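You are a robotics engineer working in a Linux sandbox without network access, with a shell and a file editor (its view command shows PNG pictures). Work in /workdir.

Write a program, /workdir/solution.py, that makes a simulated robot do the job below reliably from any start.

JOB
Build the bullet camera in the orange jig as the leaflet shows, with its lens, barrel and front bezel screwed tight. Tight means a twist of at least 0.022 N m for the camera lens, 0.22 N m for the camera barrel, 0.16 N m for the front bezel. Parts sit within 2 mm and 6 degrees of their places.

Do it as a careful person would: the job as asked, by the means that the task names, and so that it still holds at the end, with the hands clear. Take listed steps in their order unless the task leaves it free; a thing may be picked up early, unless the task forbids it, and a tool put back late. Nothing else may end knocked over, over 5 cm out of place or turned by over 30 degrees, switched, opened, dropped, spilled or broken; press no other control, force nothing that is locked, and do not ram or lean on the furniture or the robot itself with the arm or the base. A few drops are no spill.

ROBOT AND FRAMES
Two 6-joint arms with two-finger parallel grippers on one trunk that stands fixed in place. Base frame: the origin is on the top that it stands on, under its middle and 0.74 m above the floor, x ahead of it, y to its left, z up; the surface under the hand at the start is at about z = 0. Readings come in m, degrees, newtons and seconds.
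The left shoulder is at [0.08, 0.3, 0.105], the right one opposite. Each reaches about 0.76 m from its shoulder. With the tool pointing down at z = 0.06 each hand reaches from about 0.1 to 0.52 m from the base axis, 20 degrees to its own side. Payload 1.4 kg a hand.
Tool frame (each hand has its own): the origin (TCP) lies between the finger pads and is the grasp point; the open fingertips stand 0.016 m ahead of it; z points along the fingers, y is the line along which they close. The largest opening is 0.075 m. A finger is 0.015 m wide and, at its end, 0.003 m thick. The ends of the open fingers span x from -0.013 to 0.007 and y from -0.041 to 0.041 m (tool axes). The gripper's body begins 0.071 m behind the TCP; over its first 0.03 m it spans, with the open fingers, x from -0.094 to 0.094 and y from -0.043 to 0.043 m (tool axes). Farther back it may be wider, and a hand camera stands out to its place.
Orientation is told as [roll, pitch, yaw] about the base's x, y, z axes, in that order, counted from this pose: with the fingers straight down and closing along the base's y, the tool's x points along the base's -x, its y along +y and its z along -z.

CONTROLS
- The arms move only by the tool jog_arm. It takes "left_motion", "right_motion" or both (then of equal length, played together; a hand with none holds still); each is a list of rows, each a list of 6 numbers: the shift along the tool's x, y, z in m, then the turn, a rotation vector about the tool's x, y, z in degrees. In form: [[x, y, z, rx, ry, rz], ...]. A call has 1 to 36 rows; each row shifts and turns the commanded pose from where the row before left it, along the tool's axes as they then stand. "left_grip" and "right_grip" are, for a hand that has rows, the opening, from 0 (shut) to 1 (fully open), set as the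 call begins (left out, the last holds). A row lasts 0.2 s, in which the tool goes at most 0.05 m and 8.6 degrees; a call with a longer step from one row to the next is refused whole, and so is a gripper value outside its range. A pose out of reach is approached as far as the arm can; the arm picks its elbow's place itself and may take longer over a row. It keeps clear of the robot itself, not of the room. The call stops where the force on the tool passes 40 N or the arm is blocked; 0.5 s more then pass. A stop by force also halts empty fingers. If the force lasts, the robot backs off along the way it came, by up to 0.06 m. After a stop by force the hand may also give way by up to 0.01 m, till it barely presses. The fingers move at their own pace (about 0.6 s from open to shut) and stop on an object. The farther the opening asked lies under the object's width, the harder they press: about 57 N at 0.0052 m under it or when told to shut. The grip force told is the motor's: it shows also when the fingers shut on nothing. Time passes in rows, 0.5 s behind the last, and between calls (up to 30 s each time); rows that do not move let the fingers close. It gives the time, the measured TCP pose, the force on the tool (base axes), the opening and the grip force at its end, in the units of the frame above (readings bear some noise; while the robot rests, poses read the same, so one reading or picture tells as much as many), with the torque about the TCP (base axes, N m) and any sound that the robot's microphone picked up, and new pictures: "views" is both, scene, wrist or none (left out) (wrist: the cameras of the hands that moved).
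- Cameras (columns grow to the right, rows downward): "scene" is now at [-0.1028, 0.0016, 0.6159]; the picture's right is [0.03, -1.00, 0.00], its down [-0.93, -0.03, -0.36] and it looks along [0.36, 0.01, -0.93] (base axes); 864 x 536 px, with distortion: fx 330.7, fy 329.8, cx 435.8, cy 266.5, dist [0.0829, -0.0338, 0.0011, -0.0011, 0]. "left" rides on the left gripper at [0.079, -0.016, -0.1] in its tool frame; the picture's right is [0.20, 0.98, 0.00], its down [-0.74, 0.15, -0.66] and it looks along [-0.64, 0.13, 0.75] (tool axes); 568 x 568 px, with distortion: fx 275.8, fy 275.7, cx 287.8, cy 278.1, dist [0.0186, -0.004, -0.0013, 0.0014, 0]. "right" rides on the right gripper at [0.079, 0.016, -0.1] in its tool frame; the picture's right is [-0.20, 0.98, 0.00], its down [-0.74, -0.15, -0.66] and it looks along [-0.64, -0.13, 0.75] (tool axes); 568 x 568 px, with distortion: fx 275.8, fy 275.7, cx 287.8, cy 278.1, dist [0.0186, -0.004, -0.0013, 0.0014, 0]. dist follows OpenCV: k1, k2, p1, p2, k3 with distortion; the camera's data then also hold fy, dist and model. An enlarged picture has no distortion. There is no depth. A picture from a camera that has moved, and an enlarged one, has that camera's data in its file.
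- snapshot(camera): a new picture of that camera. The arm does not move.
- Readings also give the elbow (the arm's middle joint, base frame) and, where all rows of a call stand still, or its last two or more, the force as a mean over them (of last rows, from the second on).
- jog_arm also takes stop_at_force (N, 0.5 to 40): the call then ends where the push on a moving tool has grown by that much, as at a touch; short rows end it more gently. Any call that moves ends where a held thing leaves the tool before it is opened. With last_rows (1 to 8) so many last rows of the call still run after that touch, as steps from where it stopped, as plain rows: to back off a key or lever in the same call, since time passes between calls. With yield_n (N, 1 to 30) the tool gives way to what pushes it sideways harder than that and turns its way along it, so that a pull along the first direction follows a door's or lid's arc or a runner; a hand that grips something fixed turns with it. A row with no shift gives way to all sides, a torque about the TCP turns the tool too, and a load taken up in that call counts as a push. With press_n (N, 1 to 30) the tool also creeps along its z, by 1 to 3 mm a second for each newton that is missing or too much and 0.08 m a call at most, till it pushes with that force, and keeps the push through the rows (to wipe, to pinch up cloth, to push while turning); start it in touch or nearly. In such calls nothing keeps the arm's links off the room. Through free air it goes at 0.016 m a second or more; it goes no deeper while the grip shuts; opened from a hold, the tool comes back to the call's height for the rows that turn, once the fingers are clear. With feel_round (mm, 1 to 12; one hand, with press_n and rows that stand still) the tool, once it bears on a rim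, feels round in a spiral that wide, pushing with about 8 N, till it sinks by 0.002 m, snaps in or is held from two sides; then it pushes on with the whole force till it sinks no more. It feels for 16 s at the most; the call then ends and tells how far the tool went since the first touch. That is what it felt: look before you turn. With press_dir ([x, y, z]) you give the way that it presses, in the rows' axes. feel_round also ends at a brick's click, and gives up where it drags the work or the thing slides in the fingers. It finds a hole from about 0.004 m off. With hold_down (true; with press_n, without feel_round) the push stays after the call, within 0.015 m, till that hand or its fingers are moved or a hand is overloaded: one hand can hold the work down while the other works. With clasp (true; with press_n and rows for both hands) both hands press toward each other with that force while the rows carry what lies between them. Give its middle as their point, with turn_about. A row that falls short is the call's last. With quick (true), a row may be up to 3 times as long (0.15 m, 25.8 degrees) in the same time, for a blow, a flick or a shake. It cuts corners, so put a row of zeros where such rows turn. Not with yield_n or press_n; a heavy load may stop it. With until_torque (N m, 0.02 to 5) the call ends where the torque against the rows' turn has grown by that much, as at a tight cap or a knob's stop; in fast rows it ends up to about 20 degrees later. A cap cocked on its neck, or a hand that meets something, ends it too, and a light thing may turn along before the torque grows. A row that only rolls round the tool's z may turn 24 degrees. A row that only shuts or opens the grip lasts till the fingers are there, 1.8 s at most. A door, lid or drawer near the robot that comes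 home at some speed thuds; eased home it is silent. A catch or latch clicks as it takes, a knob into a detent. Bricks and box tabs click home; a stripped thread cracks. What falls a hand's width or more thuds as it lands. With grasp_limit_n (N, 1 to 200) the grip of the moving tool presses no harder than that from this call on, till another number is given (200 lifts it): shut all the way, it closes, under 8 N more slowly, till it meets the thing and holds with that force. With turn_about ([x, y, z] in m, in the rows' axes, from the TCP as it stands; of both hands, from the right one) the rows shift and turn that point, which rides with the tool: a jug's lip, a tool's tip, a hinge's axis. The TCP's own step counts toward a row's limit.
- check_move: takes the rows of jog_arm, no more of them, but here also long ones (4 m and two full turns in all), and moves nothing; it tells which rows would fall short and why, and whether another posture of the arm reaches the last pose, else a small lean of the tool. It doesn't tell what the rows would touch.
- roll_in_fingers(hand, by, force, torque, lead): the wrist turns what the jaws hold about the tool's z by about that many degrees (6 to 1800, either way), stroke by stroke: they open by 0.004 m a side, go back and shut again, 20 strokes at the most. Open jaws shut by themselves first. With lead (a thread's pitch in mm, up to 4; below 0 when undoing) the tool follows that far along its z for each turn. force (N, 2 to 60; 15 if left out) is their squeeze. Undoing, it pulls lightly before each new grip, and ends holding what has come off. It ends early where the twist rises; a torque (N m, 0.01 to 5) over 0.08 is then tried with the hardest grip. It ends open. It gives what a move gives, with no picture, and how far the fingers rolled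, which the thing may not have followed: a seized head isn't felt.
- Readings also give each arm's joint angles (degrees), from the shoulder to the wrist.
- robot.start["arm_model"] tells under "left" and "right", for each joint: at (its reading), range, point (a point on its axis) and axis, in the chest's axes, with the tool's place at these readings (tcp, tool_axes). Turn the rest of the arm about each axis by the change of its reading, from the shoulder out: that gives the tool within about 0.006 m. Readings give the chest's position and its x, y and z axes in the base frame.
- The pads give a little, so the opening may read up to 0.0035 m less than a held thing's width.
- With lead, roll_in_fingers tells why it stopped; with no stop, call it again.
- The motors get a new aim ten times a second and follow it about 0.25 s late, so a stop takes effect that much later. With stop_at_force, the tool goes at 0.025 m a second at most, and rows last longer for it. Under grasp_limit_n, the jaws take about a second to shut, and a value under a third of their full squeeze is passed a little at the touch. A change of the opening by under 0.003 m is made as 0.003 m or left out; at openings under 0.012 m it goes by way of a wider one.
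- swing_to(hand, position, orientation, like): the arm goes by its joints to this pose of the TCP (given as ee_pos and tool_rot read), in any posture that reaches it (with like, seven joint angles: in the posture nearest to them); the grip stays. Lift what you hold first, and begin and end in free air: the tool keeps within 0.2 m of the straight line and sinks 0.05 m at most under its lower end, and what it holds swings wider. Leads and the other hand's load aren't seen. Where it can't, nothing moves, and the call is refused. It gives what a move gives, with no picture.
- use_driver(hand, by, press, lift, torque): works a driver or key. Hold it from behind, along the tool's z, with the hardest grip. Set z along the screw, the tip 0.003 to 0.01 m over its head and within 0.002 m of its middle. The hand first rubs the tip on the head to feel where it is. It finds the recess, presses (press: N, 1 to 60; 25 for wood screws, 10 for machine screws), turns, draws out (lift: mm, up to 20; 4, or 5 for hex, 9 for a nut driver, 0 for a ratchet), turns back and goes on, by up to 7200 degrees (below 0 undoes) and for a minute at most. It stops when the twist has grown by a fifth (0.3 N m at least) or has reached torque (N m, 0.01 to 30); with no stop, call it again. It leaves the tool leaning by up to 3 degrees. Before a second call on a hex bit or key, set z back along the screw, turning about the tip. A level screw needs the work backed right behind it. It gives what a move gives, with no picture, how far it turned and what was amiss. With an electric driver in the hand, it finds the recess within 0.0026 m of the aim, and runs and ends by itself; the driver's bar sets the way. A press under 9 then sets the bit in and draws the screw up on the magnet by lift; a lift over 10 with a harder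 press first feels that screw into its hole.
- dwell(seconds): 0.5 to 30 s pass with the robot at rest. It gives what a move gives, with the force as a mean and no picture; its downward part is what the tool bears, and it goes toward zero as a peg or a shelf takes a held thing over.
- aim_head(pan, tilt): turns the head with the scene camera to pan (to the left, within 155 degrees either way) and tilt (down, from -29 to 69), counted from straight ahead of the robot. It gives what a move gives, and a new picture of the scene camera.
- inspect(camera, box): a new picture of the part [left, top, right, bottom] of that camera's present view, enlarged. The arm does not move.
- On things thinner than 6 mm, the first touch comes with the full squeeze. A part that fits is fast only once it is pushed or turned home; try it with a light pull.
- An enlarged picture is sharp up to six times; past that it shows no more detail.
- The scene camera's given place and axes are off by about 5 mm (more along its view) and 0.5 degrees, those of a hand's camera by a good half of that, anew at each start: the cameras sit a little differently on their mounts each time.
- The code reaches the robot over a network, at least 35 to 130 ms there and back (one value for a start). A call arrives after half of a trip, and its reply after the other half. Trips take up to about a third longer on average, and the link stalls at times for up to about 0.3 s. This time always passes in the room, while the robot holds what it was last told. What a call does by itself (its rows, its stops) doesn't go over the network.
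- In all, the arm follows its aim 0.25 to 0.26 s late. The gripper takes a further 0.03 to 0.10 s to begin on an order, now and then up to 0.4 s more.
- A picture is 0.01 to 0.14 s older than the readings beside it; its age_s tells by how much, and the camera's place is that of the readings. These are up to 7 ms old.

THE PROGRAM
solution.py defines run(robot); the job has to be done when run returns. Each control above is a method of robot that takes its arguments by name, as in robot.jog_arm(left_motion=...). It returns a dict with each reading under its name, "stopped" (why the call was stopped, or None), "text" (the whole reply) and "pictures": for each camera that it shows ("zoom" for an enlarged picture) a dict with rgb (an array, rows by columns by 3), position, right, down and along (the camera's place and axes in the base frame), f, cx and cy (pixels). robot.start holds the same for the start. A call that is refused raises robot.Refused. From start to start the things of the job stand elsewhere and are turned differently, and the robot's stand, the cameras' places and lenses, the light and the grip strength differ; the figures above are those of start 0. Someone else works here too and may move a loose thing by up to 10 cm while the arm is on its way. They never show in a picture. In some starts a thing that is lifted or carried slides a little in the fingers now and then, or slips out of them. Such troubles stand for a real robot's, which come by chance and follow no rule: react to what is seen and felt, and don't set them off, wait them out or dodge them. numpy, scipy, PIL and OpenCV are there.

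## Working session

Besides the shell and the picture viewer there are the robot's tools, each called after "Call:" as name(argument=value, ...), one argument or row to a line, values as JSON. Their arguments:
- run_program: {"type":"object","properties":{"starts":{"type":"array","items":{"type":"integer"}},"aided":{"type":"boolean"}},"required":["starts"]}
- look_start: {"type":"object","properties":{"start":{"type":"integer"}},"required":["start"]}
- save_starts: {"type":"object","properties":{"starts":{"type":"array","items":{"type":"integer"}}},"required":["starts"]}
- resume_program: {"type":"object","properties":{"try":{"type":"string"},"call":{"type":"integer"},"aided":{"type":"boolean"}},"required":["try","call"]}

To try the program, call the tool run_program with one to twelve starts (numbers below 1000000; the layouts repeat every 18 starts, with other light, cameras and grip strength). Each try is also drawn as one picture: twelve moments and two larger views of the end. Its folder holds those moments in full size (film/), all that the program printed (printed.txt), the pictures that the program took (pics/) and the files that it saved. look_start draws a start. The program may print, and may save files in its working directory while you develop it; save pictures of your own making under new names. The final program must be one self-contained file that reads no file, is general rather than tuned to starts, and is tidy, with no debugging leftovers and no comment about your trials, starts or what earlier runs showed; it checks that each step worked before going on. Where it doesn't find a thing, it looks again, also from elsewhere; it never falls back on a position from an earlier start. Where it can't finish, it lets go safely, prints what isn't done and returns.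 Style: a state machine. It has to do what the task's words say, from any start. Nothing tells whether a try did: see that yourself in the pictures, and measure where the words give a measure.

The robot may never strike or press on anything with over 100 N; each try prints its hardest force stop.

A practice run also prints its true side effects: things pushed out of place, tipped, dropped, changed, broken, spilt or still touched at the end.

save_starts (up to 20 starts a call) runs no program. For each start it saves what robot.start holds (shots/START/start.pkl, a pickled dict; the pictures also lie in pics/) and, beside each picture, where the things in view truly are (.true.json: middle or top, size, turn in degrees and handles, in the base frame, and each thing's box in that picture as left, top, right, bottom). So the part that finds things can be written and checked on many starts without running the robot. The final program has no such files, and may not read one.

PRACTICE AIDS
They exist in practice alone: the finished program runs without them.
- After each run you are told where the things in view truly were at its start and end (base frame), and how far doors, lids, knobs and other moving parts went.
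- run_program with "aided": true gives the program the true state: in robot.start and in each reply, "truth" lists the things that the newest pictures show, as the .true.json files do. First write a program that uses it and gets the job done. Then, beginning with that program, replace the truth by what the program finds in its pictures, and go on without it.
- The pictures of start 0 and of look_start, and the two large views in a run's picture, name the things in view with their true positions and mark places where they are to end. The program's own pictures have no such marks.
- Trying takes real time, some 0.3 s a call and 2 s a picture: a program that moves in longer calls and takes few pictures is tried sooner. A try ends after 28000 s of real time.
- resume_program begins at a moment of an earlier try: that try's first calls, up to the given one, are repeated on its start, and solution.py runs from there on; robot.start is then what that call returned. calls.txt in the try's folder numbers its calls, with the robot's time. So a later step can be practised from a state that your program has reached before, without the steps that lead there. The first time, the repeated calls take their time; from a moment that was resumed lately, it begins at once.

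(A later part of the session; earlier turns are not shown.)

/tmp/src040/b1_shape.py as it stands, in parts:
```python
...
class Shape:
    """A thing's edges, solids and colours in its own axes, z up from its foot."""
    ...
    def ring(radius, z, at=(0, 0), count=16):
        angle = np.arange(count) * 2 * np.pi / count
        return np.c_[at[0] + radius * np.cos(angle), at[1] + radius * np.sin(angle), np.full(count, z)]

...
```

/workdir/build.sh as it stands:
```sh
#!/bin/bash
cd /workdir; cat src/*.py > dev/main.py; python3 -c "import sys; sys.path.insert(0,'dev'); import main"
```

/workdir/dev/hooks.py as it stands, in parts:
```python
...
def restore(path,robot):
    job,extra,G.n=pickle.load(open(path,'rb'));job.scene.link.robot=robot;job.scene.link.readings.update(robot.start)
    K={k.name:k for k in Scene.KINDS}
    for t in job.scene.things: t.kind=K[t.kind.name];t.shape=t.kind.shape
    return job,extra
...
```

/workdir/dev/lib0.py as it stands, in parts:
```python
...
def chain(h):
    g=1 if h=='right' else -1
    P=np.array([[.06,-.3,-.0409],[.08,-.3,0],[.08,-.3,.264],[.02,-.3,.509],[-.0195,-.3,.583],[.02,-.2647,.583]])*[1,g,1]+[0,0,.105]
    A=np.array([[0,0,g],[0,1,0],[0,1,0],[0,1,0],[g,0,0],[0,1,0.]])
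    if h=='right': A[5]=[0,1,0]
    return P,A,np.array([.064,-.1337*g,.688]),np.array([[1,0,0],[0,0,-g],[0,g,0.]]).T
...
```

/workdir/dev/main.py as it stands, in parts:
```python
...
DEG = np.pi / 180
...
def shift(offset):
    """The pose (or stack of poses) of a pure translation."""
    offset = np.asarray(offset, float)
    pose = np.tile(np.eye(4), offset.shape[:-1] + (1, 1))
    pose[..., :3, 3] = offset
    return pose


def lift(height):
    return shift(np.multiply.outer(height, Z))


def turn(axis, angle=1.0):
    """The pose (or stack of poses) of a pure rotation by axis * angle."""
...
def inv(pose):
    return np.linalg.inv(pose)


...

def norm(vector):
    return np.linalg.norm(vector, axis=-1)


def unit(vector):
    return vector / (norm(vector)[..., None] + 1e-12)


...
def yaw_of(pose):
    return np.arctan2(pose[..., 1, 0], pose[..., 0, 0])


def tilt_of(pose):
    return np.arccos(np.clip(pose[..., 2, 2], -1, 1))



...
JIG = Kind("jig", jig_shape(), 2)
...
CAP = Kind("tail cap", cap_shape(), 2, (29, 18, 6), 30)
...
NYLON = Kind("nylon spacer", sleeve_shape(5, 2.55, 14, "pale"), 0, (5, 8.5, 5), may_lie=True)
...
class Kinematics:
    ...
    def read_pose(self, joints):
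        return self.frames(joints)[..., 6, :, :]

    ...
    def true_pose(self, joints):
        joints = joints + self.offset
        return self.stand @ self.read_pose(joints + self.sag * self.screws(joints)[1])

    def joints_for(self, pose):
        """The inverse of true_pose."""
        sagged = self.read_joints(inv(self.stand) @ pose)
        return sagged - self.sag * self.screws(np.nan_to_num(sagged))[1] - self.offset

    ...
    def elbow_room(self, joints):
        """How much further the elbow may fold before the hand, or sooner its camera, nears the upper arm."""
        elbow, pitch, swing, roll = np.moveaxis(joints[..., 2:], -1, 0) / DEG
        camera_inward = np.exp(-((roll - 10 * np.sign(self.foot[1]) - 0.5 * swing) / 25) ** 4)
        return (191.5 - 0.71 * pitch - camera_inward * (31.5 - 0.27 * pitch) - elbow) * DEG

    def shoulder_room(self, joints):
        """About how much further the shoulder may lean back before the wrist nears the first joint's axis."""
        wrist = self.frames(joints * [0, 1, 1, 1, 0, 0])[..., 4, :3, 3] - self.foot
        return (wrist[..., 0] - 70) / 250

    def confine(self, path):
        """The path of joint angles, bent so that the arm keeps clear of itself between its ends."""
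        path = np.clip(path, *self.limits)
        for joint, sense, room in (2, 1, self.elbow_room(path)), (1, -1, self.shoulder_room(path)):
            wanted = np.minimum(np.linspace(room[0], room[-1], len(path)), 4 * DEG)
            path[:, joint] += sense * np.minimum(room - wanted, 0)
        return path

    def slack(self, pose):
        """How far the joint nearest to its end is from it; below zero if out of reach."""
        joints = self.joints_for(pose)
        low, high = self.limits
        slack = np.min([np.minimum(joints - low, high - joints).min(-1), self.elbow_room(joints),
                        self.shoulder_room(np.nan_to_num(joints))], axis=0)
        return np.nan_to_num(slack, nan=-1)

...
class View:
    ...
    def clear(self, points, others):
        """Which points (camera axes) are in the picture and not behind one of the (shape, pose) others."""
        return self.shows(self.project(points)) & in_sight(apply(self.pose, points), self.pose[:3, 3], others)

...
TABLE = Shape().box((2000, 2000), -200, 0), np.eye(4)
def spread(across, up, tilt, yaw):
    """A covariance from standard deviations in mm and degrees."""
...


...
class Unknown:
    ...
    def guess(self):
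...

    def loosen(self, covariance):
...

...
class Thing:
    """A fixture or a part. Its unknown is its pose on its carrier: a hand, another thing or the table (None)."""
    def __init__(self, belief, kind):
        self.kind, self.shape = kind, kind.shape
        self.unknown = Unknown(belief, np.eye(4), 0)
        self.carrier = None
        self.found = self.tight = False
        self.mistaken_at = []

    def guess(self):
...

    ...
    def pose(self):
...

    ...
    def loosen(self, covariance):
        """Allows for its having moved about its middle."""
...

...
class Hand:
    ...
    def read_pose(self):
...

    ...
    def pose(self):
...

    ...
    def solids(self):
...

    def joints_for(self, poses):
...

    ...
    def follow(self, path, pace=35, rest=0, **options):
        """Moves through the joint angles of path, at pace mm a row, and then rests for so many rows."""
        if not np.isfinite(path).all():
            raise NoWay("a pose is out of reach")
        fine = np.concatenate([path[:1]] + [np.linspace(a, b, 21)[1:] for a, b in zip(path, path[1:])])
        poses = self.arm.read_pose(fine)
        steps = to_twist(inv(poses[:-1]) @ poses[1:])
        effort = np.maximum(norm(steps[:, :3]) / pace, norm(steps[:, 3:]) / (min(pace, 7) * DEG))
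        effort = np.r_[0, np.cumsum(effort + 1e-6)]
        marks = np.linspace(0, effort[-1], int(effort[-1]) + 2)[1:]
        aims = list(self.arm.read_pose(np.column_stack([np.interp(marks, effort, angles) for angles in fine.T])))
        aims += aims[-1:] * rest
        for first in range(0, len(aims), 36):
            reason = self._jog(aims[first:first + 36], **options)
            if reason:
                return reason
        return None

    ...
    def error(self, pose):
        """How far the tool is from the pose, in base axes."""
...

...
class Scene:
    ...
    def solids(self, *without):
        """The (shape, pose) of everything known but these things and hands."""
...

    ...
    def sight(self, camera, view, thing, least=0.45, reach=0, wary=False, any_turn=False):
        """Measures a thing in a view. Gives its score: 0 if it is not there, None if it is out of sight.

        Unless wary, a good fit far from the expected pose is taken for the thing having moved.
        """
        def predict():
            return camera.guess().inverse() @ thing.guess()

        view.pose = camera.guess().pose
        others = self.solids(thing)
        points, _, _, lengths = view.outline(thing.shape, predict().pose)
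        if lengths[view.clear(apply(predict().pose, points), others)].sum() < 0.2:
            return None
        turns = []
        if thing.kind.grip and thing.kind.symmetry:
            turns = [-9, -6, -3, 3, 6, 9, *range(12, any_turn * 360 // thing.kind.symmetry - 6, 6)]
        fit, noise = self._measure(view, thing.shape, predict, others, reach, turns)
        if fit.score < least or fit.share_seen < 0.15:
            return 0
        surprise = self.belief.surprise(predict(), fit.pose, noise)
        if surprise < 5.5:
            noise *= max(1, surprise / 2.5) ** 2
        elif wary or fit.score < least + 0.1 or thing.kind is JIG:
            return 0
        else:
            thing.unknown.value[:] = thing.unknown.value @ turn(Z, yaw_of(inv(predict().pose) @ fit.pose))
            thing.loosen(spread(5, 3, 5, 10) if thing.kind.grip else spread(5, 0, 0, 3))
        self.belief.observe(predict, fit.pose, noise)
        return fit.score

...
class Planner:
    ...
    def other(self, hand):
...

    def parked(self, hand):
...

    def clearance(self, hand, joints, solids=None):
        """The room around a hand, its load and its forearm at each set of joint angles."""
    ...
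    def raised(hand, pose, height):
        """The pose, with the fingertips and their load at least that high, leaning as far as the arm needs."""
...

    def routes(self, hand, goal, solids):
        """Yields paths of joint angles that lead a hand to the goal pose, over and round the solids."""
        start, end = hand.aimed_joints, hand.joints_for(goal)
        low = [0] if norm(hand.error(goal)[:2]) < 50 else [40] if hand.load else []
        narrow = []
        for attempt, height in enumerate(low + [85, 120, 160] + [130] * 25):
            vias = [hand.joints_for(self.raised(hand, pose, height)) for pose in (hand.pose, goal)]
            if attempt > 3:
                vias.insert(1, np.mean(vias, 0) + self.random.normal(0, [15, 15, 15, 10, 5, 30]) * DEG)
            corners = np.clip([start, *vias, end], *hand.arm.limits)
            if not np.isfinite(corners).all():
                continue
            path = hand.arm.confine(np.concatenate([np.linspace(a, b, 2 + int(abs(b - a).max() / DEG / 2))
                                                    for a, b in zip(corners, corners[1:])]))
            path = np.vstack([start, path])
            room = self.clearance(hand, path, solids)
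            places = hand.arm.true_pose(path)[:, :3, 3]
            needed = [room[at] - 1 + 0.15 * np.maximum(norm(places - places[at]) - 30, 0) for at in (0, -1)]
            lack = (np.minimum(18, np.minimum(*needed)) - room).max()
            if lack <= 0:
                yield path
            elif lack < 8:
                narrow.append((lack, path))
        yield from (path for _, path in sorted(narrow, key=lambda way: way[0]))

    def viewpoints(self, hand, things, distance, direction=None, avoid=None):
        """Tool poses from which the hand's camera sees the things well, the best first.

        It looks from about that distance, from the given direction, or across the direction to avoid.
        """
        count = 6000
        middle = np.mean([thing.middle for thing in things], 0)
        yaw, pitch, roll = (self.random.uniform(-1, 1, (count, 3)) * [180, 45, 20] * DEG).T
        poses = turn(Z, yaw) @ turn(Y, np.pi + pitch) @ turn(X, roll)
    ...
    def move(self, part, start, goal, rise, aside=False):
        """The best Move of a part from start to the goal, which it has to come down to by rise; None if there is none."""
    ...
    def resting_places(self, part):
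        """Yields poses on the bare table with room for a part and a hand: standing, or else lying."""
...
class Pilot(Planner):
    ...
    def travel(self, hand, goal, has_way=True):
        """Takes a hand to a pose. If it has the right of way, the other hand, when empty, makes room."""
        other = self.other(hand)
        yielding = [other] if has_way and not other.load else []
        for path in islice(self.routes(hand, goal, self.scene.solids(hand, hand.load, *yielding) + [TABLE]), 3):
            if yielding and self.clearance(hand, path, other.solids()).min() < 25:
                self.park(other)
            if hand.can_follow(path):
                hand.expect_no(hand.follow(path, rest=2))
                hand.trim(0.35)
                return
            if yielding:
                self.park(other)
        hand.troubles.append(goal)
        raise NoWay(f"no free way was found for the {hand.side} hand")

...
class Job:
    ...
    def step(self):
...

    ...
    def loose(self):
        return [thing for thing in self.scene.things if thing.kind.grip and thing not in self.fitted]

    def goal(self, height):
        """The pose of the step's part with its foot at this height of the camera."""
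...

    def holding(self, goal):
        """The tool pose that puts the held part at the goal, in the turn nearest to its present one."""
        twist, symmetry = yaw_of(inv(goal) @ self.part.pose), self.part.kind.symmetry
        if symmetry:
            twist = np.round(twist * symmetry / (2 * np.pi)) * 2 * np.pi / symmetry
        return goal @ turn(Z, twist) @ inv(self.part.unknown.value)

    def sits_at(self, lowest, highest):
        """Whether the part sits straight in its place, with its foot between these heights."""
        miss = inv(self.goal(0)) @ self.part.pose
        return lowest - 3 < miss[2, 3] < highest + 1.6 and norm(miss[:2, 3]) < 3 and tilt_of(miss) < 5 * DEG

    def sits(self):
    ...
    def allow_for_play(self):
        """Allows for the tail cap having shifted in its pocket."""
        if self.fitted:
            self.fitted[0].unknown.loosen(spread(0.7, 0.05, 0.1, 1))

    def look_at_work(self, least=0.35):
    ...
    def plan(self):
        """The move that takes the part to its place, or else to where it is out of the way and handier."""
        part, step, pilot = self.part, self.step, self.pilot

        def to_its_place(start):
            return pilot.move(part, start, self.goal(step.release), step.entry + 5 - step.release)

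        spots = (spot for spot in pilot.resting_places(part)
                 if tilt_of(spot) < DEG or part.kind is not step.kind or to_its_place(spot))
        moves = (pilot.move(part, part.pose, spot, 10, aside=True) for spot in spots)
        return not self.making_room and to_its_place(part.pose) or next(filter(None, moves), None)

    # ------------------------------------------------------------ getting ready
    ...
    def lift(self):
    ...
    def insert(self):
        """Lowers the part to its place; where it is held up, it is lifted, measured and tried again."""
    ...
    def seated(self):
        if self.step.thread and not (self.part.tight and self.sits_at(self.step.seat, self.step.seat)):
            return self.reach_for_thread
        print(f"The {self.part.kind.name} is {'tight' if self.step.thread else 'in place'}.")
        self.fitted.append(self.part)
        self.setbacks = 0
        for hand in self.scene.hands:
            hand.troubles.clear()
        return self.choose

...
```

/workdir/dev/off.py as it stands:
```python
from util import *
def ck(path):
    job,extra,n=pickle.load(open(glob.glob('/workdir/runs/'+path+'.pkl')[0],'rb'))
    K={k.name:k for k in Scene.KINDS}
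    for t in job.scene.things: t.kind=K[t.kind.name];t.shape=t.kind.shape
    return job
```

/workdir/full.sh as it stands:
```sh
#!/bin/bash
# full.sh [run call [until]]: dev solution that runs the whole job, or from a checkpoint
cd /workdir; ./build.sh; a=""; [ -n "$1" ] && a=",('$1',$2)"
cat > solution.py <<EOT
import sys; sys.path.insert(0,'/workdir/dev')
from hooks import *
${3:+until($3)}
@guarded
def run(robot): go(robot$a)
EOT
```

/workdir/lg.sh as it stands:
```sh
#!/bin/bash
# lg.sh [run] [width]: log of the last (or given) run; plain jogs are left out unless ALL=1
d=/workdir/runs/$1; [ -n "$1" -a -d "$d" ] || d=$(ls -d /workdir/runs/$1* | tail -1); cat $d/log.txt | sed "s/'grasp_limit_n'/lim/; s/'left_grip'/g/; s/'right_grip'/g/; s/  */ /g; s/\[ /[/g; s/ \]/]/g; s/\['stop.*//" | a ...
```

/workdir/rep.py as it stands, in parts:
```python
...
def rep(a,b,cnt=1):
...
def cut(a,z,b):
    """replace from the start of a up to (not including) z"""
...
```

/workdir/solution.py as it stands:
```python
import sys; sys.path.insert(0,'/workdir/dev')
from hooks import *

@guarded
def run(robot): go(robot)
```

```bash
cd /workdir; grep " see [lr] " runs/046*/log.txt runs/040*/log.txt | awk '{for(i=1;i<=NF;i++) if($i ~ /^m[0-9]+\.[0-9]$/){m=substr($i,2)+0; if(m>=5.5) print}}' | grep " ok " | sed 's/runs.//; s/.log.txt//; s/  */ /g' | cut -c1-150; grep " see [lr] " runs/046*/log.txt | wc -l
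```

```text
046_start14:[512] see r sensor board ok s0.85 v0.22 m5.9 [ 0.1 -0.5 1. ] [277.3 -63.8 62.5] t3.1 y92.6 #216
046_start14:[599] see r tail cap ok s0.90 v0.23 m12.3 [ 0.1 0.7 -1.2] [277.5 -63.9 11.5] t0.6 y98.9 #257
046_start14:[606] see r diode ring ok s0.74 v0.29 m12.0 [-0.6 -1.1 -0.2] [278.5 -63.7 78.5] t0.6 y87.3 #261
046_start21:[311] see l sensor board ok s0.77 v0.75 m10.9 [ 0.1 -0.1 0.7] [272.7 -77.2 90.5] t0.5 y-85.9 #143
046_start21:[490] see l nylon spacer ok s0.73 v0.57 m6.2 [ 2.1 -1.1 2.3] [274.5 -92.9 91.1] t6.3 y6.0 #195
046_start21:[574] see r lens hood ok s0.70 v0.78 m8.0 [ 0.1 -1.6 3.8] [273.2 -74.3 100.5] t0.1 y3.2 #230
046_start21:[575] see l diode ring ok s0.66 v0.83 m6.7 [ 1.3 -1.9 0. ] [274.7 -75.5 76.3] t0.6 y87.1 #232
046_start21:[729] see l front bezel ok s0.73 v0.91 m9.1 [ 0. -1.4 1.5] [274.7 -77. 108.9] t4.8 y-46.4 #269
046_start22:[115] see l jig ok s0.82 v0.73 m5.5 [-1. 0.4 2. ] [277. -68.1 -0. ] t0.0 y90.1 #67
046_start26:[253] see r power board ok s0.69 v0.94 m5.6 [ 0.4 -0.9 -1.3] [ 273.2 -118.4 49.7] t0.8 y-90.5 #115
046_start27:[511] see l sensor board ok s0.84 v0.21 m8.4 [-0.4 -0.1 0.8] [279.6 72.4 62.8] t2.4 y97.0 #216
046_start27:[512] see r sensor board ok s0.73 v0.48 m11.1 [-0.5 -0.4 1.5] [279.8 72.8 62.4] t0.6 y86.6 #219
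046_start27:[581] see r diode ring ok s0.87 v0.30 m6.1 [ 1.7 -0.7 -0.5] [278.2 73.7 78.2] t0.7 y-93.2 #248
046_start27:[581] see r tail cap ok s0.69 v0.55 m7.6 [ 2.4 2.4 -4.7] [277.4 73.5 13.7] t1.4 y85.6 #249
046_start36:[135] see l tail cap ok s0.73 v0.79 m6.5 [-2.3 2.3 -2.6] [ 230.4 -124.5 13.4] t0.6 y90.0 #69
046_start51:[269] see r tail cap ok s0.84 v0.38 m13.6 [ 0.2 0.4 -0.4] [278.6 -62. 10.4] t0.3 y-74.9 #126
040_start12:[248] see r tail cap ok s0.62 v0.87 m5.6 [ 2. 3.9 -4.5] [280.7 29.1 14.5] t1.3 y-90.3 #122
040_start20:[217] see r brass spacer ok s0.88 v1.00 m5.6 [-1.8 0.8 -0.7] [468.4 -2.2 0.5] t0.8 y-0.0 #98
040_start3:[138] see l sealing ring ok s0.81 v0.82 m8.3 [-1.3 5.1 -4. ] [270.1 -71.6 39.8] t12.5 y60.3 #72
040_start31:[168] see l tail cap ok s0.71 v0.52 m5.6 [-1.7 0.9 0. ] [268.8 -27.7 10.9] t0.4 y89.3 #84
040_start31:[213] see r tail cap ok s0.62 v0.62 m5.6 [ 0.9 2.6 -3. ] [268.9 -26.8 13.7] t0.7 y89.6 #100
040_start33:[72] see r tail cap ok s0.73 v1.00 m6.8 [ 2.3 1.1 -1.3] [ 460.8 -142.4 1.3] t0.1 y127.9 #46
040_start6:[277] see l tail cap ok s0.76 v0.93 m8.2 [-0.1 0.8 1. ] [277.6 82. 27.6] t1.9 y-91.6 #115
040_start6:[552] see l camera lens ok s0.85 v0.79 m8.9 [ 0.1 -1.4 -0.6] [274.6 79.3 95.4] t0.2 y-119.4 #238
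040_start8:[290] see r power board ok s0.69 v0.91 m10.6 [-0.8 -0.8 -1.8] [ 282.8 -114.5 49.9] t0.1 y-88.3 #127
040_start8:[291] see l tail cap ok s0.68 v0.55 m6.4 [-0.5 -0.5 1.7] [ 284.6 -117. 10.2] t0.3 y91.2 #129
040_start8:[316] see r power board ok s0.65 v0.49 m7.9 [-1.4 -0.3 -0.9] [ 283.7 -115.2 49.8] t1.6 y-88.6 #136
040_start9:[103] see r tail cap ok s0.73 v0.93 m15.9 [ 0. -3.2 3.4] [284. 77.8 19.7] t0.1 y-90.9 #51
2731
```

```bash
cd /workdir; for r in 046_start22 046_start49 ; do echo "# $r"; ./lg.sh $r 330 | grep -B9 -A6 -m1 "no free way" | grep "==\|SAY\|CHECK\|route\|plan"; done;  ./lg.sh 046_start36 330 | grep -B6 -A6 -m1 "does not get down" | grep "SAY\|CHECK\|route\|plan"
```

```text
# 046_start22
[152] == seated 1 sealing ring l 435s [-0.3 -0.3 -0.1] t0.1 y107.9 [277. -70. 35.] t0 y-46.0
[152] SAY The sealing ring is in place.
[152] == choose 2 sealing ring l 435s [277. -70. 35.] t0 y-46.0
[152] == approach 2 power board r 435s [341. 108. 21.] t0 y-67.0
[152] plan power board 5.7 29.5s ('left', '', 'lean 0', '[-42. 16. 109. 54. -0. 99.]', '[-66. 33. 75. 70. -0. 98.]')
[152] SAY Setback: no free way was found for the right hand.
[152] == recover 2 power board l 487s [341. 108. 21.] t0 y-67.0
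[154] == choose 2 power board l 495s [341. 108. 21.] t0 y-67.0
[154] == approach 2 power board r 495s [341. 108. 21.] t0 y-67.0
[154] plan power board 5.7 9.9s ('left', '', 'lean 0', '[-42. 16. 109. 54. -0. 99.]', '[-66. 33. 75. 70. -0. 98.]')
[154] route right 15.3s 12.0 10.0 30.0
# 046_start49
[145] == seated 1 sealing ring l 350s [-0.3 0.2 -0.1] t0.1 y137.6 [278. -20. 35.] t0 y-45.0
[145] SAY The sealing ring is in place.
[145] == choose 2 sealing ring l 350s [278. -20. 35.] t0 y-45.0
[145] == approach 2 power board r 350s [324. 147. 21.] t0 y-91.0
[145] plan power board 4.2 19.4s ('left', '', 'lean 0', '[-26. 18. 106. 56. -1. -41.]', '[-50. 30. 80. 70. -1. -67.]')
[145] SAY Setback: no free way was found for the right hand.
[145] == recover 2 power board l 380s [324. 147. 21.] t0 y-91.0
[147] == choose 2 power board l 386s [324. 147. 21.] t0 y-91.0
[147] == approach 2 power board r 386s [324. 147. 21.] t0 y-91.0
[147] plan power board 4.6 18.8s ('left', '', 'lean 0', '[-26. 18. 106. 56. -1. -41.]', '[-50. 30. 80. 70. -1. -67.]')
[147] route right 13.4s 16.0 11.0 30.0
[69] plan tail cap 1.5 1.6s ('right', '', 'lean 0', '[90. -6. 132. 51. -1. 28.]', '[55. 4. 121. 52. -2. -33.]')
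[69] route right 0.7s 30.0 12.0 13.0
[74] CHECK right hand would fall short: row 3, 4 (row 3: the arm would meet the robot's body; short by 0.011 m and 0.0 degrees; no clear posture reaches the last pose from here; it does with the tool turned by [7.0, 13.0, 1.0] degrees about the base axes)
[74] SAY Setback: the right arm does not get down to the tail cap.
[76] plan tail cap 2.3 1.9s ('right', '', 'lean 0', '[82. -14. 138. 52. -2. 80.]', '[46. 5. 119. 53. -2. 18.]')
```

```bash
cd /workdir; cat rep.py; cp -r src /tmp/src046; cat > /tmp/e1.py <<'E'
import sys; sys.path.insert(0,'/workdir')
from rep import *
rep('''        self.found = self.tight = False
''','''        self.found = self.fitted = self.tight = False
''')
rep('''        Unless wary, a good fit far from the expected pose is taken for the thing having moved.
''','''        Unless wary, a good fit far from the expected pose is taken for a loose thing having moved.
''')
rep('''        if thing.kind.grip and thing.kind.symmetry:
            turns''','''        if thing.kind.grip and thing.kind.symmetry and not thing.fitted:
            turns''')
rep('''        if surprise < 5.5:
''','''        if surprise < (8 if thing.fitted and not wary else 5.5):
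''')
rep('''        elif wary or fit.score < least + 0.1 or thing.kind is JIG:''','''        elif wary or thing.fitted or thing.kind is JIG or fit.score < least + 0.1:''')
rep('''        self.fitted.append(self.part)
''','''        self.part.fitted = True
        self.fitted.append(self.part)
''')
rep('''if thing.kind.grip and thing not in self.fitted]''','''if thing.kind.grip and not thing.fitted]''')
rep('''        """Allows for the tail cap having shifted in its pocket."""
        if self.fitted:
            self.fitted[0].unknown.loosen(spread(0.7, 0.05, 0.1, 1))
''','''        """Allows for the tail cap having shifted in its pocket, and the other fitted parts on it."""
        for part in self.fitted:
            part.unknown.loosen(spread(0.7, 0.05, 0.1, 1) if part.kind is CAP else spread(0.1, 0.05, 0.1, 0.5))
''')
rep('''    def holding(self, goal):
        """The tool pose that puts the held part at the goal, in the turn nearest to its present one."""
        twist, symmetry = yaw_of(inv(goal) @ self.part.pose), self.part.kind.symmetry
        if symmetry:
            twist = np.round(twist * symmetry / (2 * np.pi)) * 2 * np.pi / symmetry
        return goal @ turn(Z, twist) @ inv(self.part.unknown.value)
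''','''    def nearest_turn(self, goal):
        """Of the turns of the goal that are alike for the part, the one nearest to its present one."""
        twist, symmetry = yaw_of(inv(goal) @ self.part.pose), self.part.kind.symmetry
        if symmetry:
            twist = np.round(twist * symmetry / (2 * np.pi)) * 2 * np.pi / symmetry
        return goal @ turn(Z, twist)

    def holding(self, goal):
        """The tool pose that puts the held part at the goal."""
        return self.nearest_turn(goal) @ inv(self.part.unknown.value)
''')
rep('''        miss = inv(self.goal(0)) @ self.part.pose
        return lowest - 3 < miss[2, 3] < highest + 1.6 and norm(miss[:2, 3]) < 3 and tilt_of(miss) < 5 * DEG
''','''        miss = inv(self.nearest_turn(self.goal(0))) @ self.part.pose
        return (lowest - 3 < miss[2, 3] < highest + 1.6 and norm(miss[:2, 3]) < 3
                and tilt_of(miss) < 5 * DEG and abs(yaw_of(miss)) < 6 * DEG)
''')
rep('''        spots = (spot for spot in pilot.resting_places(part)
                 if tilt_of(spot) < DEG or part.kind is not step.kind or to_its_place(spot))
        moves = (pilot.move(part, part.pose, spot, 10, aside=True) for spot in spots)
        return not self.making_room and to_its_place(part.pose) or next(filter(None, moves), None)
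''','''        def aside_to(spot):
            return pilot.move(part, part.pose, spot, 10, aside=True)

        direct = None if self.making_room else to_its_place(part.pose)
        if direct or not aside_to(part.pose):
            return direct
        spots = (spot for spot in pilot.resting_places(part)
                 if tilt_of(spot) < DEG or part.kind is not step.kind or to_its_place(spot))
        return next(filter(None, map(aside_to, spots)), None)
''')
rep('''    def routes(self, hand, goal, solids):''','''    def waypoint(self, hand, pose, height, solids, sidestep):
        """Joint angles over a pose and at least that high; so far to one side if there is more room there."""
        shifts = shift(np.vstack([np.zeros(3), Shape.ring(sidestep, 0, count=8)]) if sidestep else np.zeros((1, 3)))
        poses = np.array([self.raised(hand, aside @ pose, height) for aside in shifts])
        joints = hand.joints_for(poses)
        room = np.minimum(self.clearance(hand, np.nan_to_num(joints), solids), 25)
        return joints[np.where(hand.arm.slack(poses) > 0, room, -np.inf).argmax()]

    def routes(self, hand, goal, solids):''')
rep('''        for attempt, height in enumerate(low + [85, 120, 160] + [130] * 25):
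            vias = [hand.joints_for(self.raised(hand, pose, height)) for pose in (hand.pose, goal)]
            if attempt > 3:
                vias.insert(1, np.mean(vias, 0) + self.random.normal(0, [15, 15, 15, 10, 5, 30]) * DEG)
            corners''','''        for vias in waypoints():
            corners''')
rep('''        narrow = []
''','''
        def waypoints():
            for height, sidestep in chain(product(low + [85, 120, 160], [0]), product([85, 160, 130], [45])):
                ends = [self.waypoint(hand, pose, height, solids, sidestep) for pose in (hand.pose, goal)]
                yield ends
            for swerve in self.random.normal(0, [15, 15, 15, 10, 5, 30], (25, 6)) * DEG:
                yield ends[0], np.mean(ends, 0) + swerve, ends[1]

        narrow = []
''')
E
python3 /tmp/e1.py; grep -n "def ring" -A5 src/b1_shape.py; ./build.sh
cat >> dev/off.py <<'E'
Thing.fitted=False
E
cat > /tmp/r.py <<'E'
import sys; sys.path.insert(0,'/workdir/dev')
from off import *
def show(p,h,g,sol):
    t=time.time()
    for path in islice(p.routes(h,g,sol),3):
        r=p.clearance(h,path,sol);print('  route %.1fs'%(time.time()-t),len(path),r[0].round(),r.min().round(),r[-1].round())
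j=ck('046_start17*/ck/502')
j.part=[t for t in j.scene.things if t.kind is NYLON and t not in j.fitted][0]
for h in j.scene.hands: h.troubles.clear()
t=time.time();m=j.plan();print(time.time()-t,m.cost,m.hand.side)
h=m.hand;p=j.pilot
show(p,h,p.raised(h,j.part.pose@m.grasp,j.part.top+15),j.scene.solids(h,None,p.other(h))+[TABLE])
for c in '046_start22*/ck/152','046_start49*/ck/145':
    j=ck(c);h=j.scene.hands[1];p=j.pilot;print(c,(h.joints/DEG).round(),(j.scene.hands[0].joints/DEG).round())
    show(p,h,h.arm.true_pose(p.parked(h)),j.scene.solids(h)+[TABLE])
E
python3 /tmp/r.py
```

```text
import glob
def rep(a,b,cnt=1):
    fs=[f for f in glob.glob('/workdir/src/*.py') if a in open(f).read()]
    assert len(fs)==1,('files',fs,a[:70])
    s=open(fs[0]).read();assert cnt==0 or s.count(a)==cnt,('count',s.count(a),a[:70])
    open(fs[0],'w').write(s.replace(a,b))
def cut(a,z,b):
    """replace from the start of a up to (not including) z"""
    fs=[f for f in glob.glob('/workdir/src/*.py') if a in open(f).read()]
    assert len(fs)==1,('files',fs,a[:70])
    s=open(fs[0]).read();assert s.count(a)==1,('count',a[:70]);i=s.index(a);j=len(s) if z is None else s.index(z,i+len(a))
    open(fs[0],'w').write(s[:i]+b+s[j:])
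26:    def ring(radius, z, at=(0, 0), count=16):
27-        angle = np.arange(count) * 2 * np.pi / count
28-        return np.c_[at[0] + radius * np.cos(angle), at[1] + radius * np.sin(angle), np.full(count, z)]
29-
30-    def _add_edges(self, points, stretches):
31-        self.edges = np.concatenate([self.edges, np.stack(np.broadcast_arrays(points, stretches), 1)])
16.730335235595703 13.053845584287995 right
  route 2.8s 133 30.0 6.0 6.0
046_start22*/ck/152 [ 56. -36. 138.  47. -12. -36.] [-56.  39.  51.  81.  -1. -12.]
  route 3.6s 82 16.0 11.0 30.0
046_start49*/ck/145 [ 61. -26. 134.  41. -12. -32.] [-52.  34.  60.  83.  -2.  -8.]
  route 3.5s 85 18.0 11.0 30.0
```

```bash
cd /workdir; cat > /tmp/r2.py <<'E'
import sys; sys.path.insert(0,'/workdir/dev')
from off import *
j=ck('046_start22*/ck/152');h=j.scene.hands[1];p=j.pilot;o=p.other(h)
print(h.pose[:3,3].round(),o.pose[:3,3].round(),(h.camera.guess().pose[:3,3]).round(),(o.camera.guess().pose[:3,3]).round())
old=p.clearance
def cl(hand,joints,solids=None):
    r=old(hand,joints,solids)
    if len(joints)>20:
        i=r.argmin();q=joints[i];print(len(joints),i,r[i].round(),(q/DEG).round(),[int(old(hand,q,[s])) for s in [TRUNK,*o.solids(),TABLE]])
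    return r
p.clearance=cl
next(p.routes(h,h.arm.true_pose(p.parked(h)),j.scene.solids(h)+[TABLE]))
E
python3 /tmp/r2.py | head -16
```

```text
[ 172. -123.   95.] [297. -48. 124.] [ 158. -242.  140.] [219.   5. 213.]
75 15 -0.0 [ 34. -27. 125.  54. -10. -31.] [30, 0, 30, 12, 17, 30]
79 15 5.0 [ 42. -29. 121.  59. -11. -33.] [30, 4, 30, 26, 18, 30]
85 27 0.0 [ 28. -22. 107.  68. -10. -29.] [30, 8, 30, 23, 0, 30]
82 29 11.0 [ 19. -26. 118.  64.  -7. -23.] [30, 10, 30, 30, 13, 30]
85 27 0.0 [ 28. -22. 107.  68. -10. -29.] [30, 8, 30, 23, 0, 30]
80 20 4.0 [ 34. -26. 116.  62. -10. -31.] [30, 8, 30, 11, 4, 30]
82 17 5.0 [ 40. -31. 112.  58.  -8. -31.] [30, 13, 30, 8, 5, 30]
82 21 -15.0 [ 32. -17. 118.  62.  -8. -25.] [30, -3, 30, 15, -15, 30]
82 22 7.0 [ 30. -32. 115.  61.  -6. -54.] [30, 8, 30, 6, 9, 30]
84 24 -31.0 [ 30.  -5.  96.  60.  -8. -25.] [30, -31, 30, 8, -29, 30]
82 22 -1.0 [ 30. -24. 114.  59.  -8. -30.] [30, 9, 30, 23, 0, 30]
81 22 -7.0 [ 30. -26. 107.  57. -11. -25.] [30, 16, 30, 20, -6, 30]
83 19 6.0 [ 36. -30. 122.  60. -12. -42.] [30, 5, 30, 23, 20, 30]
82 26 5.0 [ 23. -30. 121.  54.  -8. -38.] [30, 11, 30, 26, 4, 30]
82 25 -10.0 [ 24. -17. 112.  68.  -9. -11.] [30, 9, 30, 30, -9, 30]
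```

```bash
cd /workdir; cat > /tmp/e2.py <<'E'
import sys; sys.path.insert(0,'/workdir')
from rep import *
rep('''            if yielding and self.clearance(hand, path, other.solids()).min() < 25:
''','''            room = self.clearance(hand, path, other.solids())
            if yielding and (room.min() < min(25, room[0] - 1) or room[-1] < 25):
''')
E
python3 /tmp/e2.py; sed -i 's/for t in job.scene.things: t.kind=K\[t.kind.name\];t.shape=t.kind.shape/&;t.fitted=t in job.fitted/' dev/hooks.py dev/off.py; sed -i '/^Thing.fitted/d' dev/off.py; ./full.sh 046_start17 500 9; cat solution.py
```

```text
import sys; sys.path.insert(0,'/workdir/dev')
from hooks import *
until(9)
@guarded
def run(robot): go(robot,('046_start17',500))
```

Call:
resume_program(
  try="046_start17",
  call=500,
  aided=true,
)

```text
start 17: the program ran to its end; ended at 1025 s after 88 calls; force stops 0; side effects: none; picture: runs/047_start17/film.png
truly, at the start (base frame, m): tail cap middle [0.313, -0.38, 0.039], turned 88.0 degrees; sealing ring middle [0.374, 0.245, 0.018], turned -101.0 degrees; power board middle [0.275, 0.174, 0.021], turned -101.0 degrees; sensor board middle [0.22, -0.039, 0.01], turned -25.0 degrees; diode ring middle [0.358, 0.158, 0.019], turned -101.0 degrees; lens hood middle [0.151, -0.043, 0.009], turned -99.0 degrees; brass spacer middle [0.449, -0.227, 0.006], turned -1.0 degrees; nylon spacer middle [0.285, -0.185, 0.015], turned -34.0 degrees; brass spacer middle [0.309, -0.062, 0.012], turned -18.0 degrees; nylon spacer middle [0.044, -0.146, 0.007], turned -174.0 degrees; camera lens middle [0.294, -0.227, 0.024], turned 91.0 degrees; camera barrel middle [0.419, -0.29, 0.033], turned 66.0 degrees; front bezel middle [0.411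, -0.022, 0.007], turned 137.0 degrees; output plug middle [0.31, 0.392, 0.019], turned -90.0 degrees; ribbed parts board middle [0.324, 0.21, 0.008], turned -101.0 degrees; peg board middle [0.316, -0.177, 0.008], turned -89.0 degrees
truly, at the end (base frame, m): tail cap middle [0.278, -0.02, 0.049], turned 88.0 degrees; sealing ring middle [0.278, -0.02, 0.035], turned -45.0 degrees; power board middle [0.278, -0.019, 0.054], turned -92.0 degrees; sensor board middle [0.278, -0.019, 0.069], turned -94.0 degrees; diode ring middle [0.358, 0.158, 0.019], turned -101.0 degrees; lens hood middle [0.151, -0.043, 0.009], turned -99.0 degrees; brass spacer middle [0.277, -0.037, 0.057], turned 21.0 degrees; nylon spacer middle [0.279, -0.003, 0.071], turned -9.0 degrees; nylon spacer middle [0.277, -0.037, 0.071], turned -147.0 degrees; camera lens middle [0.278, -0.019, 0.085], turned 152.0 degrees; camera barrel middle [0.419, -0.29, 0.033], turned 66.0 degrees; front bezel middle [0.411, -0.022, 0.007], turned 137.0 degrees; peg board middle [0.316, -0.177, 0.008], turned -89.0 degrees; ribbed parts board middle [0.325, 0.21, 0.008], turned -101.0 degrees; leaflet middle [0.586, -0.088, 0.133], turned -88.0 degrees; output plug middle [0.31, 0.392, 0.019], turned -90.0 degrees
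Setback: no free way was found for the right hand.
Setback: no free way was found for the right hand.
Setback: no free way was found for the right hand.
Setback: no free way was found for the right hand.
Setback: no free way was found for the right hand.
The nylon spacer was set aside.
```

```bash
cd /workdir; ./lg.sh 047 290 | grep "SAY\|CHECK\|route\|plan\|== \(grasp\|lift\|set_\|carry\|seated\)"
```

```text
[502] plan nylon spacer 17.8 10.6s ('right', '', 'lean 48', '[130. -25. 152. 21. 36. 41.]', '[44. -19. 137. 12. -21. -14.]')
[502] route right 1.7s 30.0 5.0 5.0
[507] == grasp 8 nylon spacer r 1018s [279. -3. 71.] t0 y-9.0 | [3. -80. 7.] t0 y-172.0
[519] == lift 8 nylon spacer r 1032s [279. -3. 71.] t0 y-9.0 | [3. -79. 7.] t0 y-171.0
[521] == carry 8 nylon spacer r 1037s [279. -3. 71.] t0 y-9.0 | [3. -80. 29.] t0 y-171.0
[521] SAY Setback: no free way was found for the right hand.
[522] == lift 8 nylon spacer r 1048s [279. -3. 71.] t0 y-9.0 | [2. -80. 29.] t0 y-171.0
[524] == set_aside 8 nylon spacer r 1052s [279. -3. 71.] t0 y-9.0 | [2. -79. 51.] t0 y-171.0
[524] SAY Setback: no free way was found for the right hand.
[525] == lift 8 nylon spacer r 1061s [279. -3. 71.] t0 y-9.0 | [2. -79. 51.] t0 y-171.0
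[527] == set_aside 8 nylon spacer r 1065s [279. -3. 71.] t0 y-9.0 | [2. -80. 74.] t0 y-171.0
[527] SAY Setback: no free way was found for the right hand.
[528] == lift 8 nylon spacer r 1079s [279. -3. 71.] t0 y-9.0 | [2. -80. 74.] t0 y-171.0
[530] == set_aside 8 nylon spacer r 1083s [279. -3. 71.] t0 y-9.0 | [2. -80. 95.] t0 y-170.0
[530] SAY Setback: no free way was found for the right hand.
[531] == lift 8 nylon spacer r 1094s [279. -3. 71.] t0 y-9.0 | [2. -80. 96.] t0 y-170.0
[533] == set_aside 8 nylon spacer r 1097s [279. -3. 71.] t0 y-9.0 | [2. -80. 118.] t0 y-170.0
[533] route right 2.9s 12.0 5.0 5.0
[534] CHECK right hand would fall short: row 24 (row 24: the arm would meet the robot's body; short by 0.036 m and 0.0 degrees; no clear posture reaches the last pose from here; it does with the tool turned by [-3.0, 11.0, 10.0] degrees about the base axes)
[535] CHECK right hand would fall short: row 23, 24 (row 23: the arm would meet the robot's body; short by 0.015 m and 0.0 degrees; no clear posture reaches the last pose from here; it does with the tool turned by [-3.0, 11.0, 10.0] degrees about the base axes)
[535] SAY Setback: no free way was found for the right hand.
[536] == lift 8 nylon spacer r 1107s [279. -3. 71.] t0 y-9.0 | [2. -80. 118.] t0 y-170.0
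[538] == set_aside 8 nylon spacer r 1111s [279. -3. 71.] t0 y-9.0 | [0. -79. 141.] t0 y-170.0
[538] route right 4.5s 18.0 10.0 10.0
[547] SAY The nylon spacer was set aside.
[547] plan nylon spacer 5.3 8.9s ('left', '', 'lean 7', '[-73. 8. 120. 45. 0. -4.]', '[-59. 32. 70. 72. 4. 31.]')
[554] == grasp 8 nylon spacer l 1173s [279. -3. 71.] t0 y-9.0 | [139. 37. 7.] t0 y-125.0
[566] == lift 8 nylon spacer l 1185s [279. -3. 71.] t0 y-9.0 | [139. 37. 7.] t0 y-125.0
[568] == carry 8 nylon spacer l 1188s [279. -3. 71.] t0 y-9.0 | [139. 37. 27.] t0 y-125.0
[588] == seated 8 nylon spacer l 1233s [1.1 0.1 0.] t0.3 y-17.0 [279. -3. 71.] t0 y-9.0 | [277. -37. 71.] t0 y-147.0
[588] SAY The nylon spacer is in place.
```

```bash
cd /workdir; ls runs/047*/ck | tr '\n' ' '; cat > /tmp/r2.py <<'E'
import sys; sys.path.insert(0,'/workdir/dev')
from off import *
j=ck('047_start17*/ck/521');h=j.scene.hands[1];p=j.pilot;o=p.other(h)
print((h.joints/DEG).round(),(h.arm.offset/DEG).round(1),h.arm.stand[:3,3].round())
old=p.clearance
def cl(hand,joints,solids=None):
    r=old(hand,joints,solids)
    if len(joints)>20:
        i=r.argmin();q=joints[i];print(len(joints),i,r[0].round(),r[i].round(),(q/DEG).round(),[int(old(hand,q,[s])) for s in [TRUNK,TABLE]],h.arm.true_pose(q)[:3,3].round())
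    return r
p.clearance=cl
tool = j.move.goal @ inv(j.part.unknown.value)
g=p.raised(h, tool, 110)
next(p.routes(h,g,j.scene.solids(h,h.load,o)+[TABLE]),0)
E
python3 /tmp/r2.py | head -12
```

```text
500.pkl 502.pkl 507.pkl 521.pkl 524.pkl 527.pkl 530.pkl 535.pkl 547.pkl 554.pkl 568.pkl 574.pkl 585.pkl [127. -40. 157.  19.  32.  39.] [-0.5  0.8  0.7  3.6 -0.3 -4.1] [18.  1. -5.]
50 17 16.0 -16.0 [103. -35. 146.  23.  17.  24.] [-15, 20] [ 55. -55.  74.]
56 23 16.0 -16.0 [103. -36. 139.  31.  17.  24.] [-15, 30] [ 55. -55. 106.]
60 22 16.0 -13.0 [111. -37. 133.  39.  22.  28.] [-12, 30] [ 35. -65. 135.]
68 28 16.0 -4.0 [107. -35. 123.  46.  19.  26.] [-4, 30] [ 45. -59. 174.]
77 37 16.0 -12.0 [103. -35. 136.  39.  16.  26.] [-12, 30] [ 56. -72. 108.]
84 43 16.0 -12.0 [109. -26. 116.  56.  18.  32.] [-12, 30] [ 29. -67. 166.]
77 38 16.0 -21.0 [111. -27. 124.  50.  19.  33.] [-21, 30] [ 24. -70. 136.]
79 41 16.0 -10.0 [105. -33. 129.  49.  20.  32.] [-10, 30] [ 55. -81. 129.]
95 16 16.0 7.0 [137. -33. 133.  49.  35.  50.] [6, 30] [ -24. -108.  117.]
81 47 16.0 -35.0 [101. -11. 112.  34.   1.  27.] [-34, 30] [ -5.  40. 154.]
97 62 16.0 -2.0 [ 97. -31. 134.  58.   8. -23.] [-2, 30] [  99. -134.   90.]
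```

```bash
cd /workdir; cat > /tmp/e3.py <<'E'
import sys; sys.path.insert(0,'/workdir')
from rep import *
cut('''    def waypoint(self, hand''','''    def viewpoints(''','''    def lack(self, hand, path, solids):
        """How much room is lacking at each point of a path; near its ends it needs no more than they have."""
        room = self.clearance(hand, path, solids)
        places = hand.arm.true_pose(path)[:, :3, 3]
        needed = [room[at] - 1 + 0.15 * np.maximum(norm(places - places[at]) - 30, 0) for at in (0, -1)]
        return np.maximum(0, np.minimum(18, np.minimum(*needed)) - room)

    def bend(self, hand, path, lack, solids):
        """Bends a path away from the solids where it lacks most room; gives the new path and its lack."""
        for _ in range(16):
            at, last = lack.argmax(), len(path) - 1
            if not lack[at]:
                break
            along = unit(path[at + 1] - path[at - 1])
            swerves = self.random.normal(0, 6 * DEG, (50, 6)) @ (np.eye(6) - np.outer(along, along))
            swerves = swerves[hand.arm.joint_slack(path[at] + swerves) > 0]
            if len(swerves):
                room = np.minimum(self.clearance(hand, path[at] + swerves, solids), 24)
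                bulge = np.interp(range(last + 1), np.clip([at - 15, at, at + 15], 0, last), [0, 1, 0])
                bent = hand.arm.path_through(path + np.outer(bulge, swerves[(room - 10 * norm(swerves)).argmax()]))
                path, lack = min((path, lack), (bent, self.lack(hand, bent, solids)), key=lambda way: norm(way[1]))
        return path, lack

    def routes(self, hand, goal, solids):
        """Yields paths of joint angles that lead a hand to the goal pose, over and round the solids."""
        low = [0] if norm(hand.error(goal)[:2]) < 50 else [40] if hand.load else []
        drafts, narrow = [], []
        for height in low + [85, 120, 160]:
            vias = [hand.joints_for(self.raised(hand, pose, height)) for pose in (hand.pose, goal)]
            corners = np.array([hand.aimed_joints, *vias, hand.joints_for(goal)])
            if np.isfinite(corners).all():
                path = hand.arm.path_through(corners)
                lack = self.lack(hand, path, solids)
                if lack.any():
                    drafts.append((path, lack))
                else:
                    yield path
        for draft in sorted(drafts, key=lambda way: norm(way[1])):
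            path, lack = self.bend(hand, *draft, solids)
            if lack.max() < 3:
                yield path
            elif lack.max() < 8:
                narrow.append(path)
        yield from narrow

''')
cut('''    def confine(self, path):''',None,'''    def path_through(self, corners):
        """Joint angles at short steps through the corners, bent so that the arm keeps clear of itself."""
        inside = np.clip(corners, *self.limits)
        path = paced(inside, abs(np.diff(inside, axis=0)).max(1) / (2 * DEG))
        for joint, sense, room in (2, 1, self.elbow_room(path)), (1, -1, self.shoulder_room(path)):
            wanted = np.minimum(np.linspace(room[0], room[-1], len(path)), 4 * DEG)
            path[:, joint] += sense * np.minimum(room - wanted, 0)
        return np.vstack([corners[0], path])

    def joint_slack(self, joints):
        """How far the joint nearest to its end is from it."""
        low, high = self.limits
        return np.min([np.minimum(joints - low, high - joints).min(-1), self.elbow_room(joints),
                       self.shoulder_room(np.nan_to_num(joints))], axis=0)

    def slack(self, pose):
        """The joints' slack at a pose; below zero if it is out of reach."""
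        return np.nan_to_num(self.joint_slack(self.joints_for(pose)), nan=-1)
''')
rep('''def norm(vector):''','''def paced(points, efforts):
    """Points along the line through the given ones, at most one unit of the efforts between these apart."""
    spent = np.r_[0, np.cumsum(efforts + 1e-6)]
    marks = np.linspace(0, spent[-1], int(spent[-1]) + 2)
    return np.column_stack([np.interp(marks, spent, column) for column in points.T])


def norm(vector):''')
cut('''        effort = np.maximum(norm(steps[:, :3]) / pace''','''        aims += aims[-1:] * rest''','''        efforts = np.maximum(norm(steps[:, :3]) / pace, norm(steps[:, 3:]) / (min(pace, 7) * DEG))
        aims = list(self.arm.read_pose(paced(fine, efforts)[1:]))
''')
E
python3 /tmp/e3.py; ./build.sh; grep -n confine dev/*.py; cat > /tmp/r.py <<'E'
import sys; sys.path.insert(0,'/workdir/dev')
from off import *
def show(p,h,g,sol):
    t=time.time()
    for path in islice(p.routes(h,g,sol),3):
        r=p.clearance(h,path,sol);print('  route %.1fs'%(time.time()-t),len(path),r[0].round(),r.min().round(),r[-1].round(),p.lack(h,path,sol).max().round(1),(h.arm.joint_slack(path).min()/DEG).round(1))
j=ck('047_start17*/ck/521');h=j.scene.hands[1];p=j.pilot;o=p.other(h)
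show(p,h,p.raised(h, j.move.goal @ inv(j.part.unknown.value), 110),j.scene.solids(h,h.load,o)+[TABLE])
g=h.pose
j=ck('046_start17*/ck/502');h=j.scene.hands[1];p=j.pilot;print()
show(p,h,lift(10)@g,j.scene.solids(h,None,p.other(h))+[TABLE])
for c in '046_start22*/ck/152','046_start49*/ck/145':
    j=ck(c);h=j.scene.hands[1];p=j.pilot;print(c,(h.joints/DEG).round(),(j.scene.hands[0].joints/DEG).round())
    show(p,h,h.arm.true_pose(p.parked(h)),j.scene.solids(h)+[TABLE])
E
python3 /tmp/r.py
```

```text
  route 2.5s 71 16.0 10.0 10.0 3.0 4.9
  route 5.0s 74 16.0 10.0 10.0 2.0 0.0
  route 5.7s 57 16.0 10.0 10.0 0.0 12.8

  route 1.2s 128 30.0 15.0 15.0 0.0 1.5
  route 2.3s 126 30.0 15.0 15.0 0.0 3.1
  route 3.6s 128 30.0 15.0 15.0 0.0 3.1
046_start22*/ck/152 [ 56. -36. 138.  47. -12. -36.] [-56.  39.  51.  81.  -1. -12.]
  route 0.5s 83 16.0 15.0 30.0 0.0 4.0
  route 1.0s 82 16.0 16.0 30.0 0.0 3.7
  route 1.7s 73 16.0 15.0 30.0 0.0 5.2
046_start49*/ck/145 [ 61. -26. 134.  41. -12. -32.] [-52.  34.  60.  83.  -2.  -8.]
  route 0.7s 83 18.0 18.0 30.0 0.0 5.9
  route 1.6s 81 18.0 18.0 30.0 0.0 4.0
  route 2.4s 77 18.0 18.0 30.0 0.0 4.7
```

```bash
cd /workdir; ./full.sh; cat solution.py
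```

```text
import sys; sys.path.insert(0,'/workdir/dev')
from hooks import *

@guarded
def run(robot): go(robot)
```

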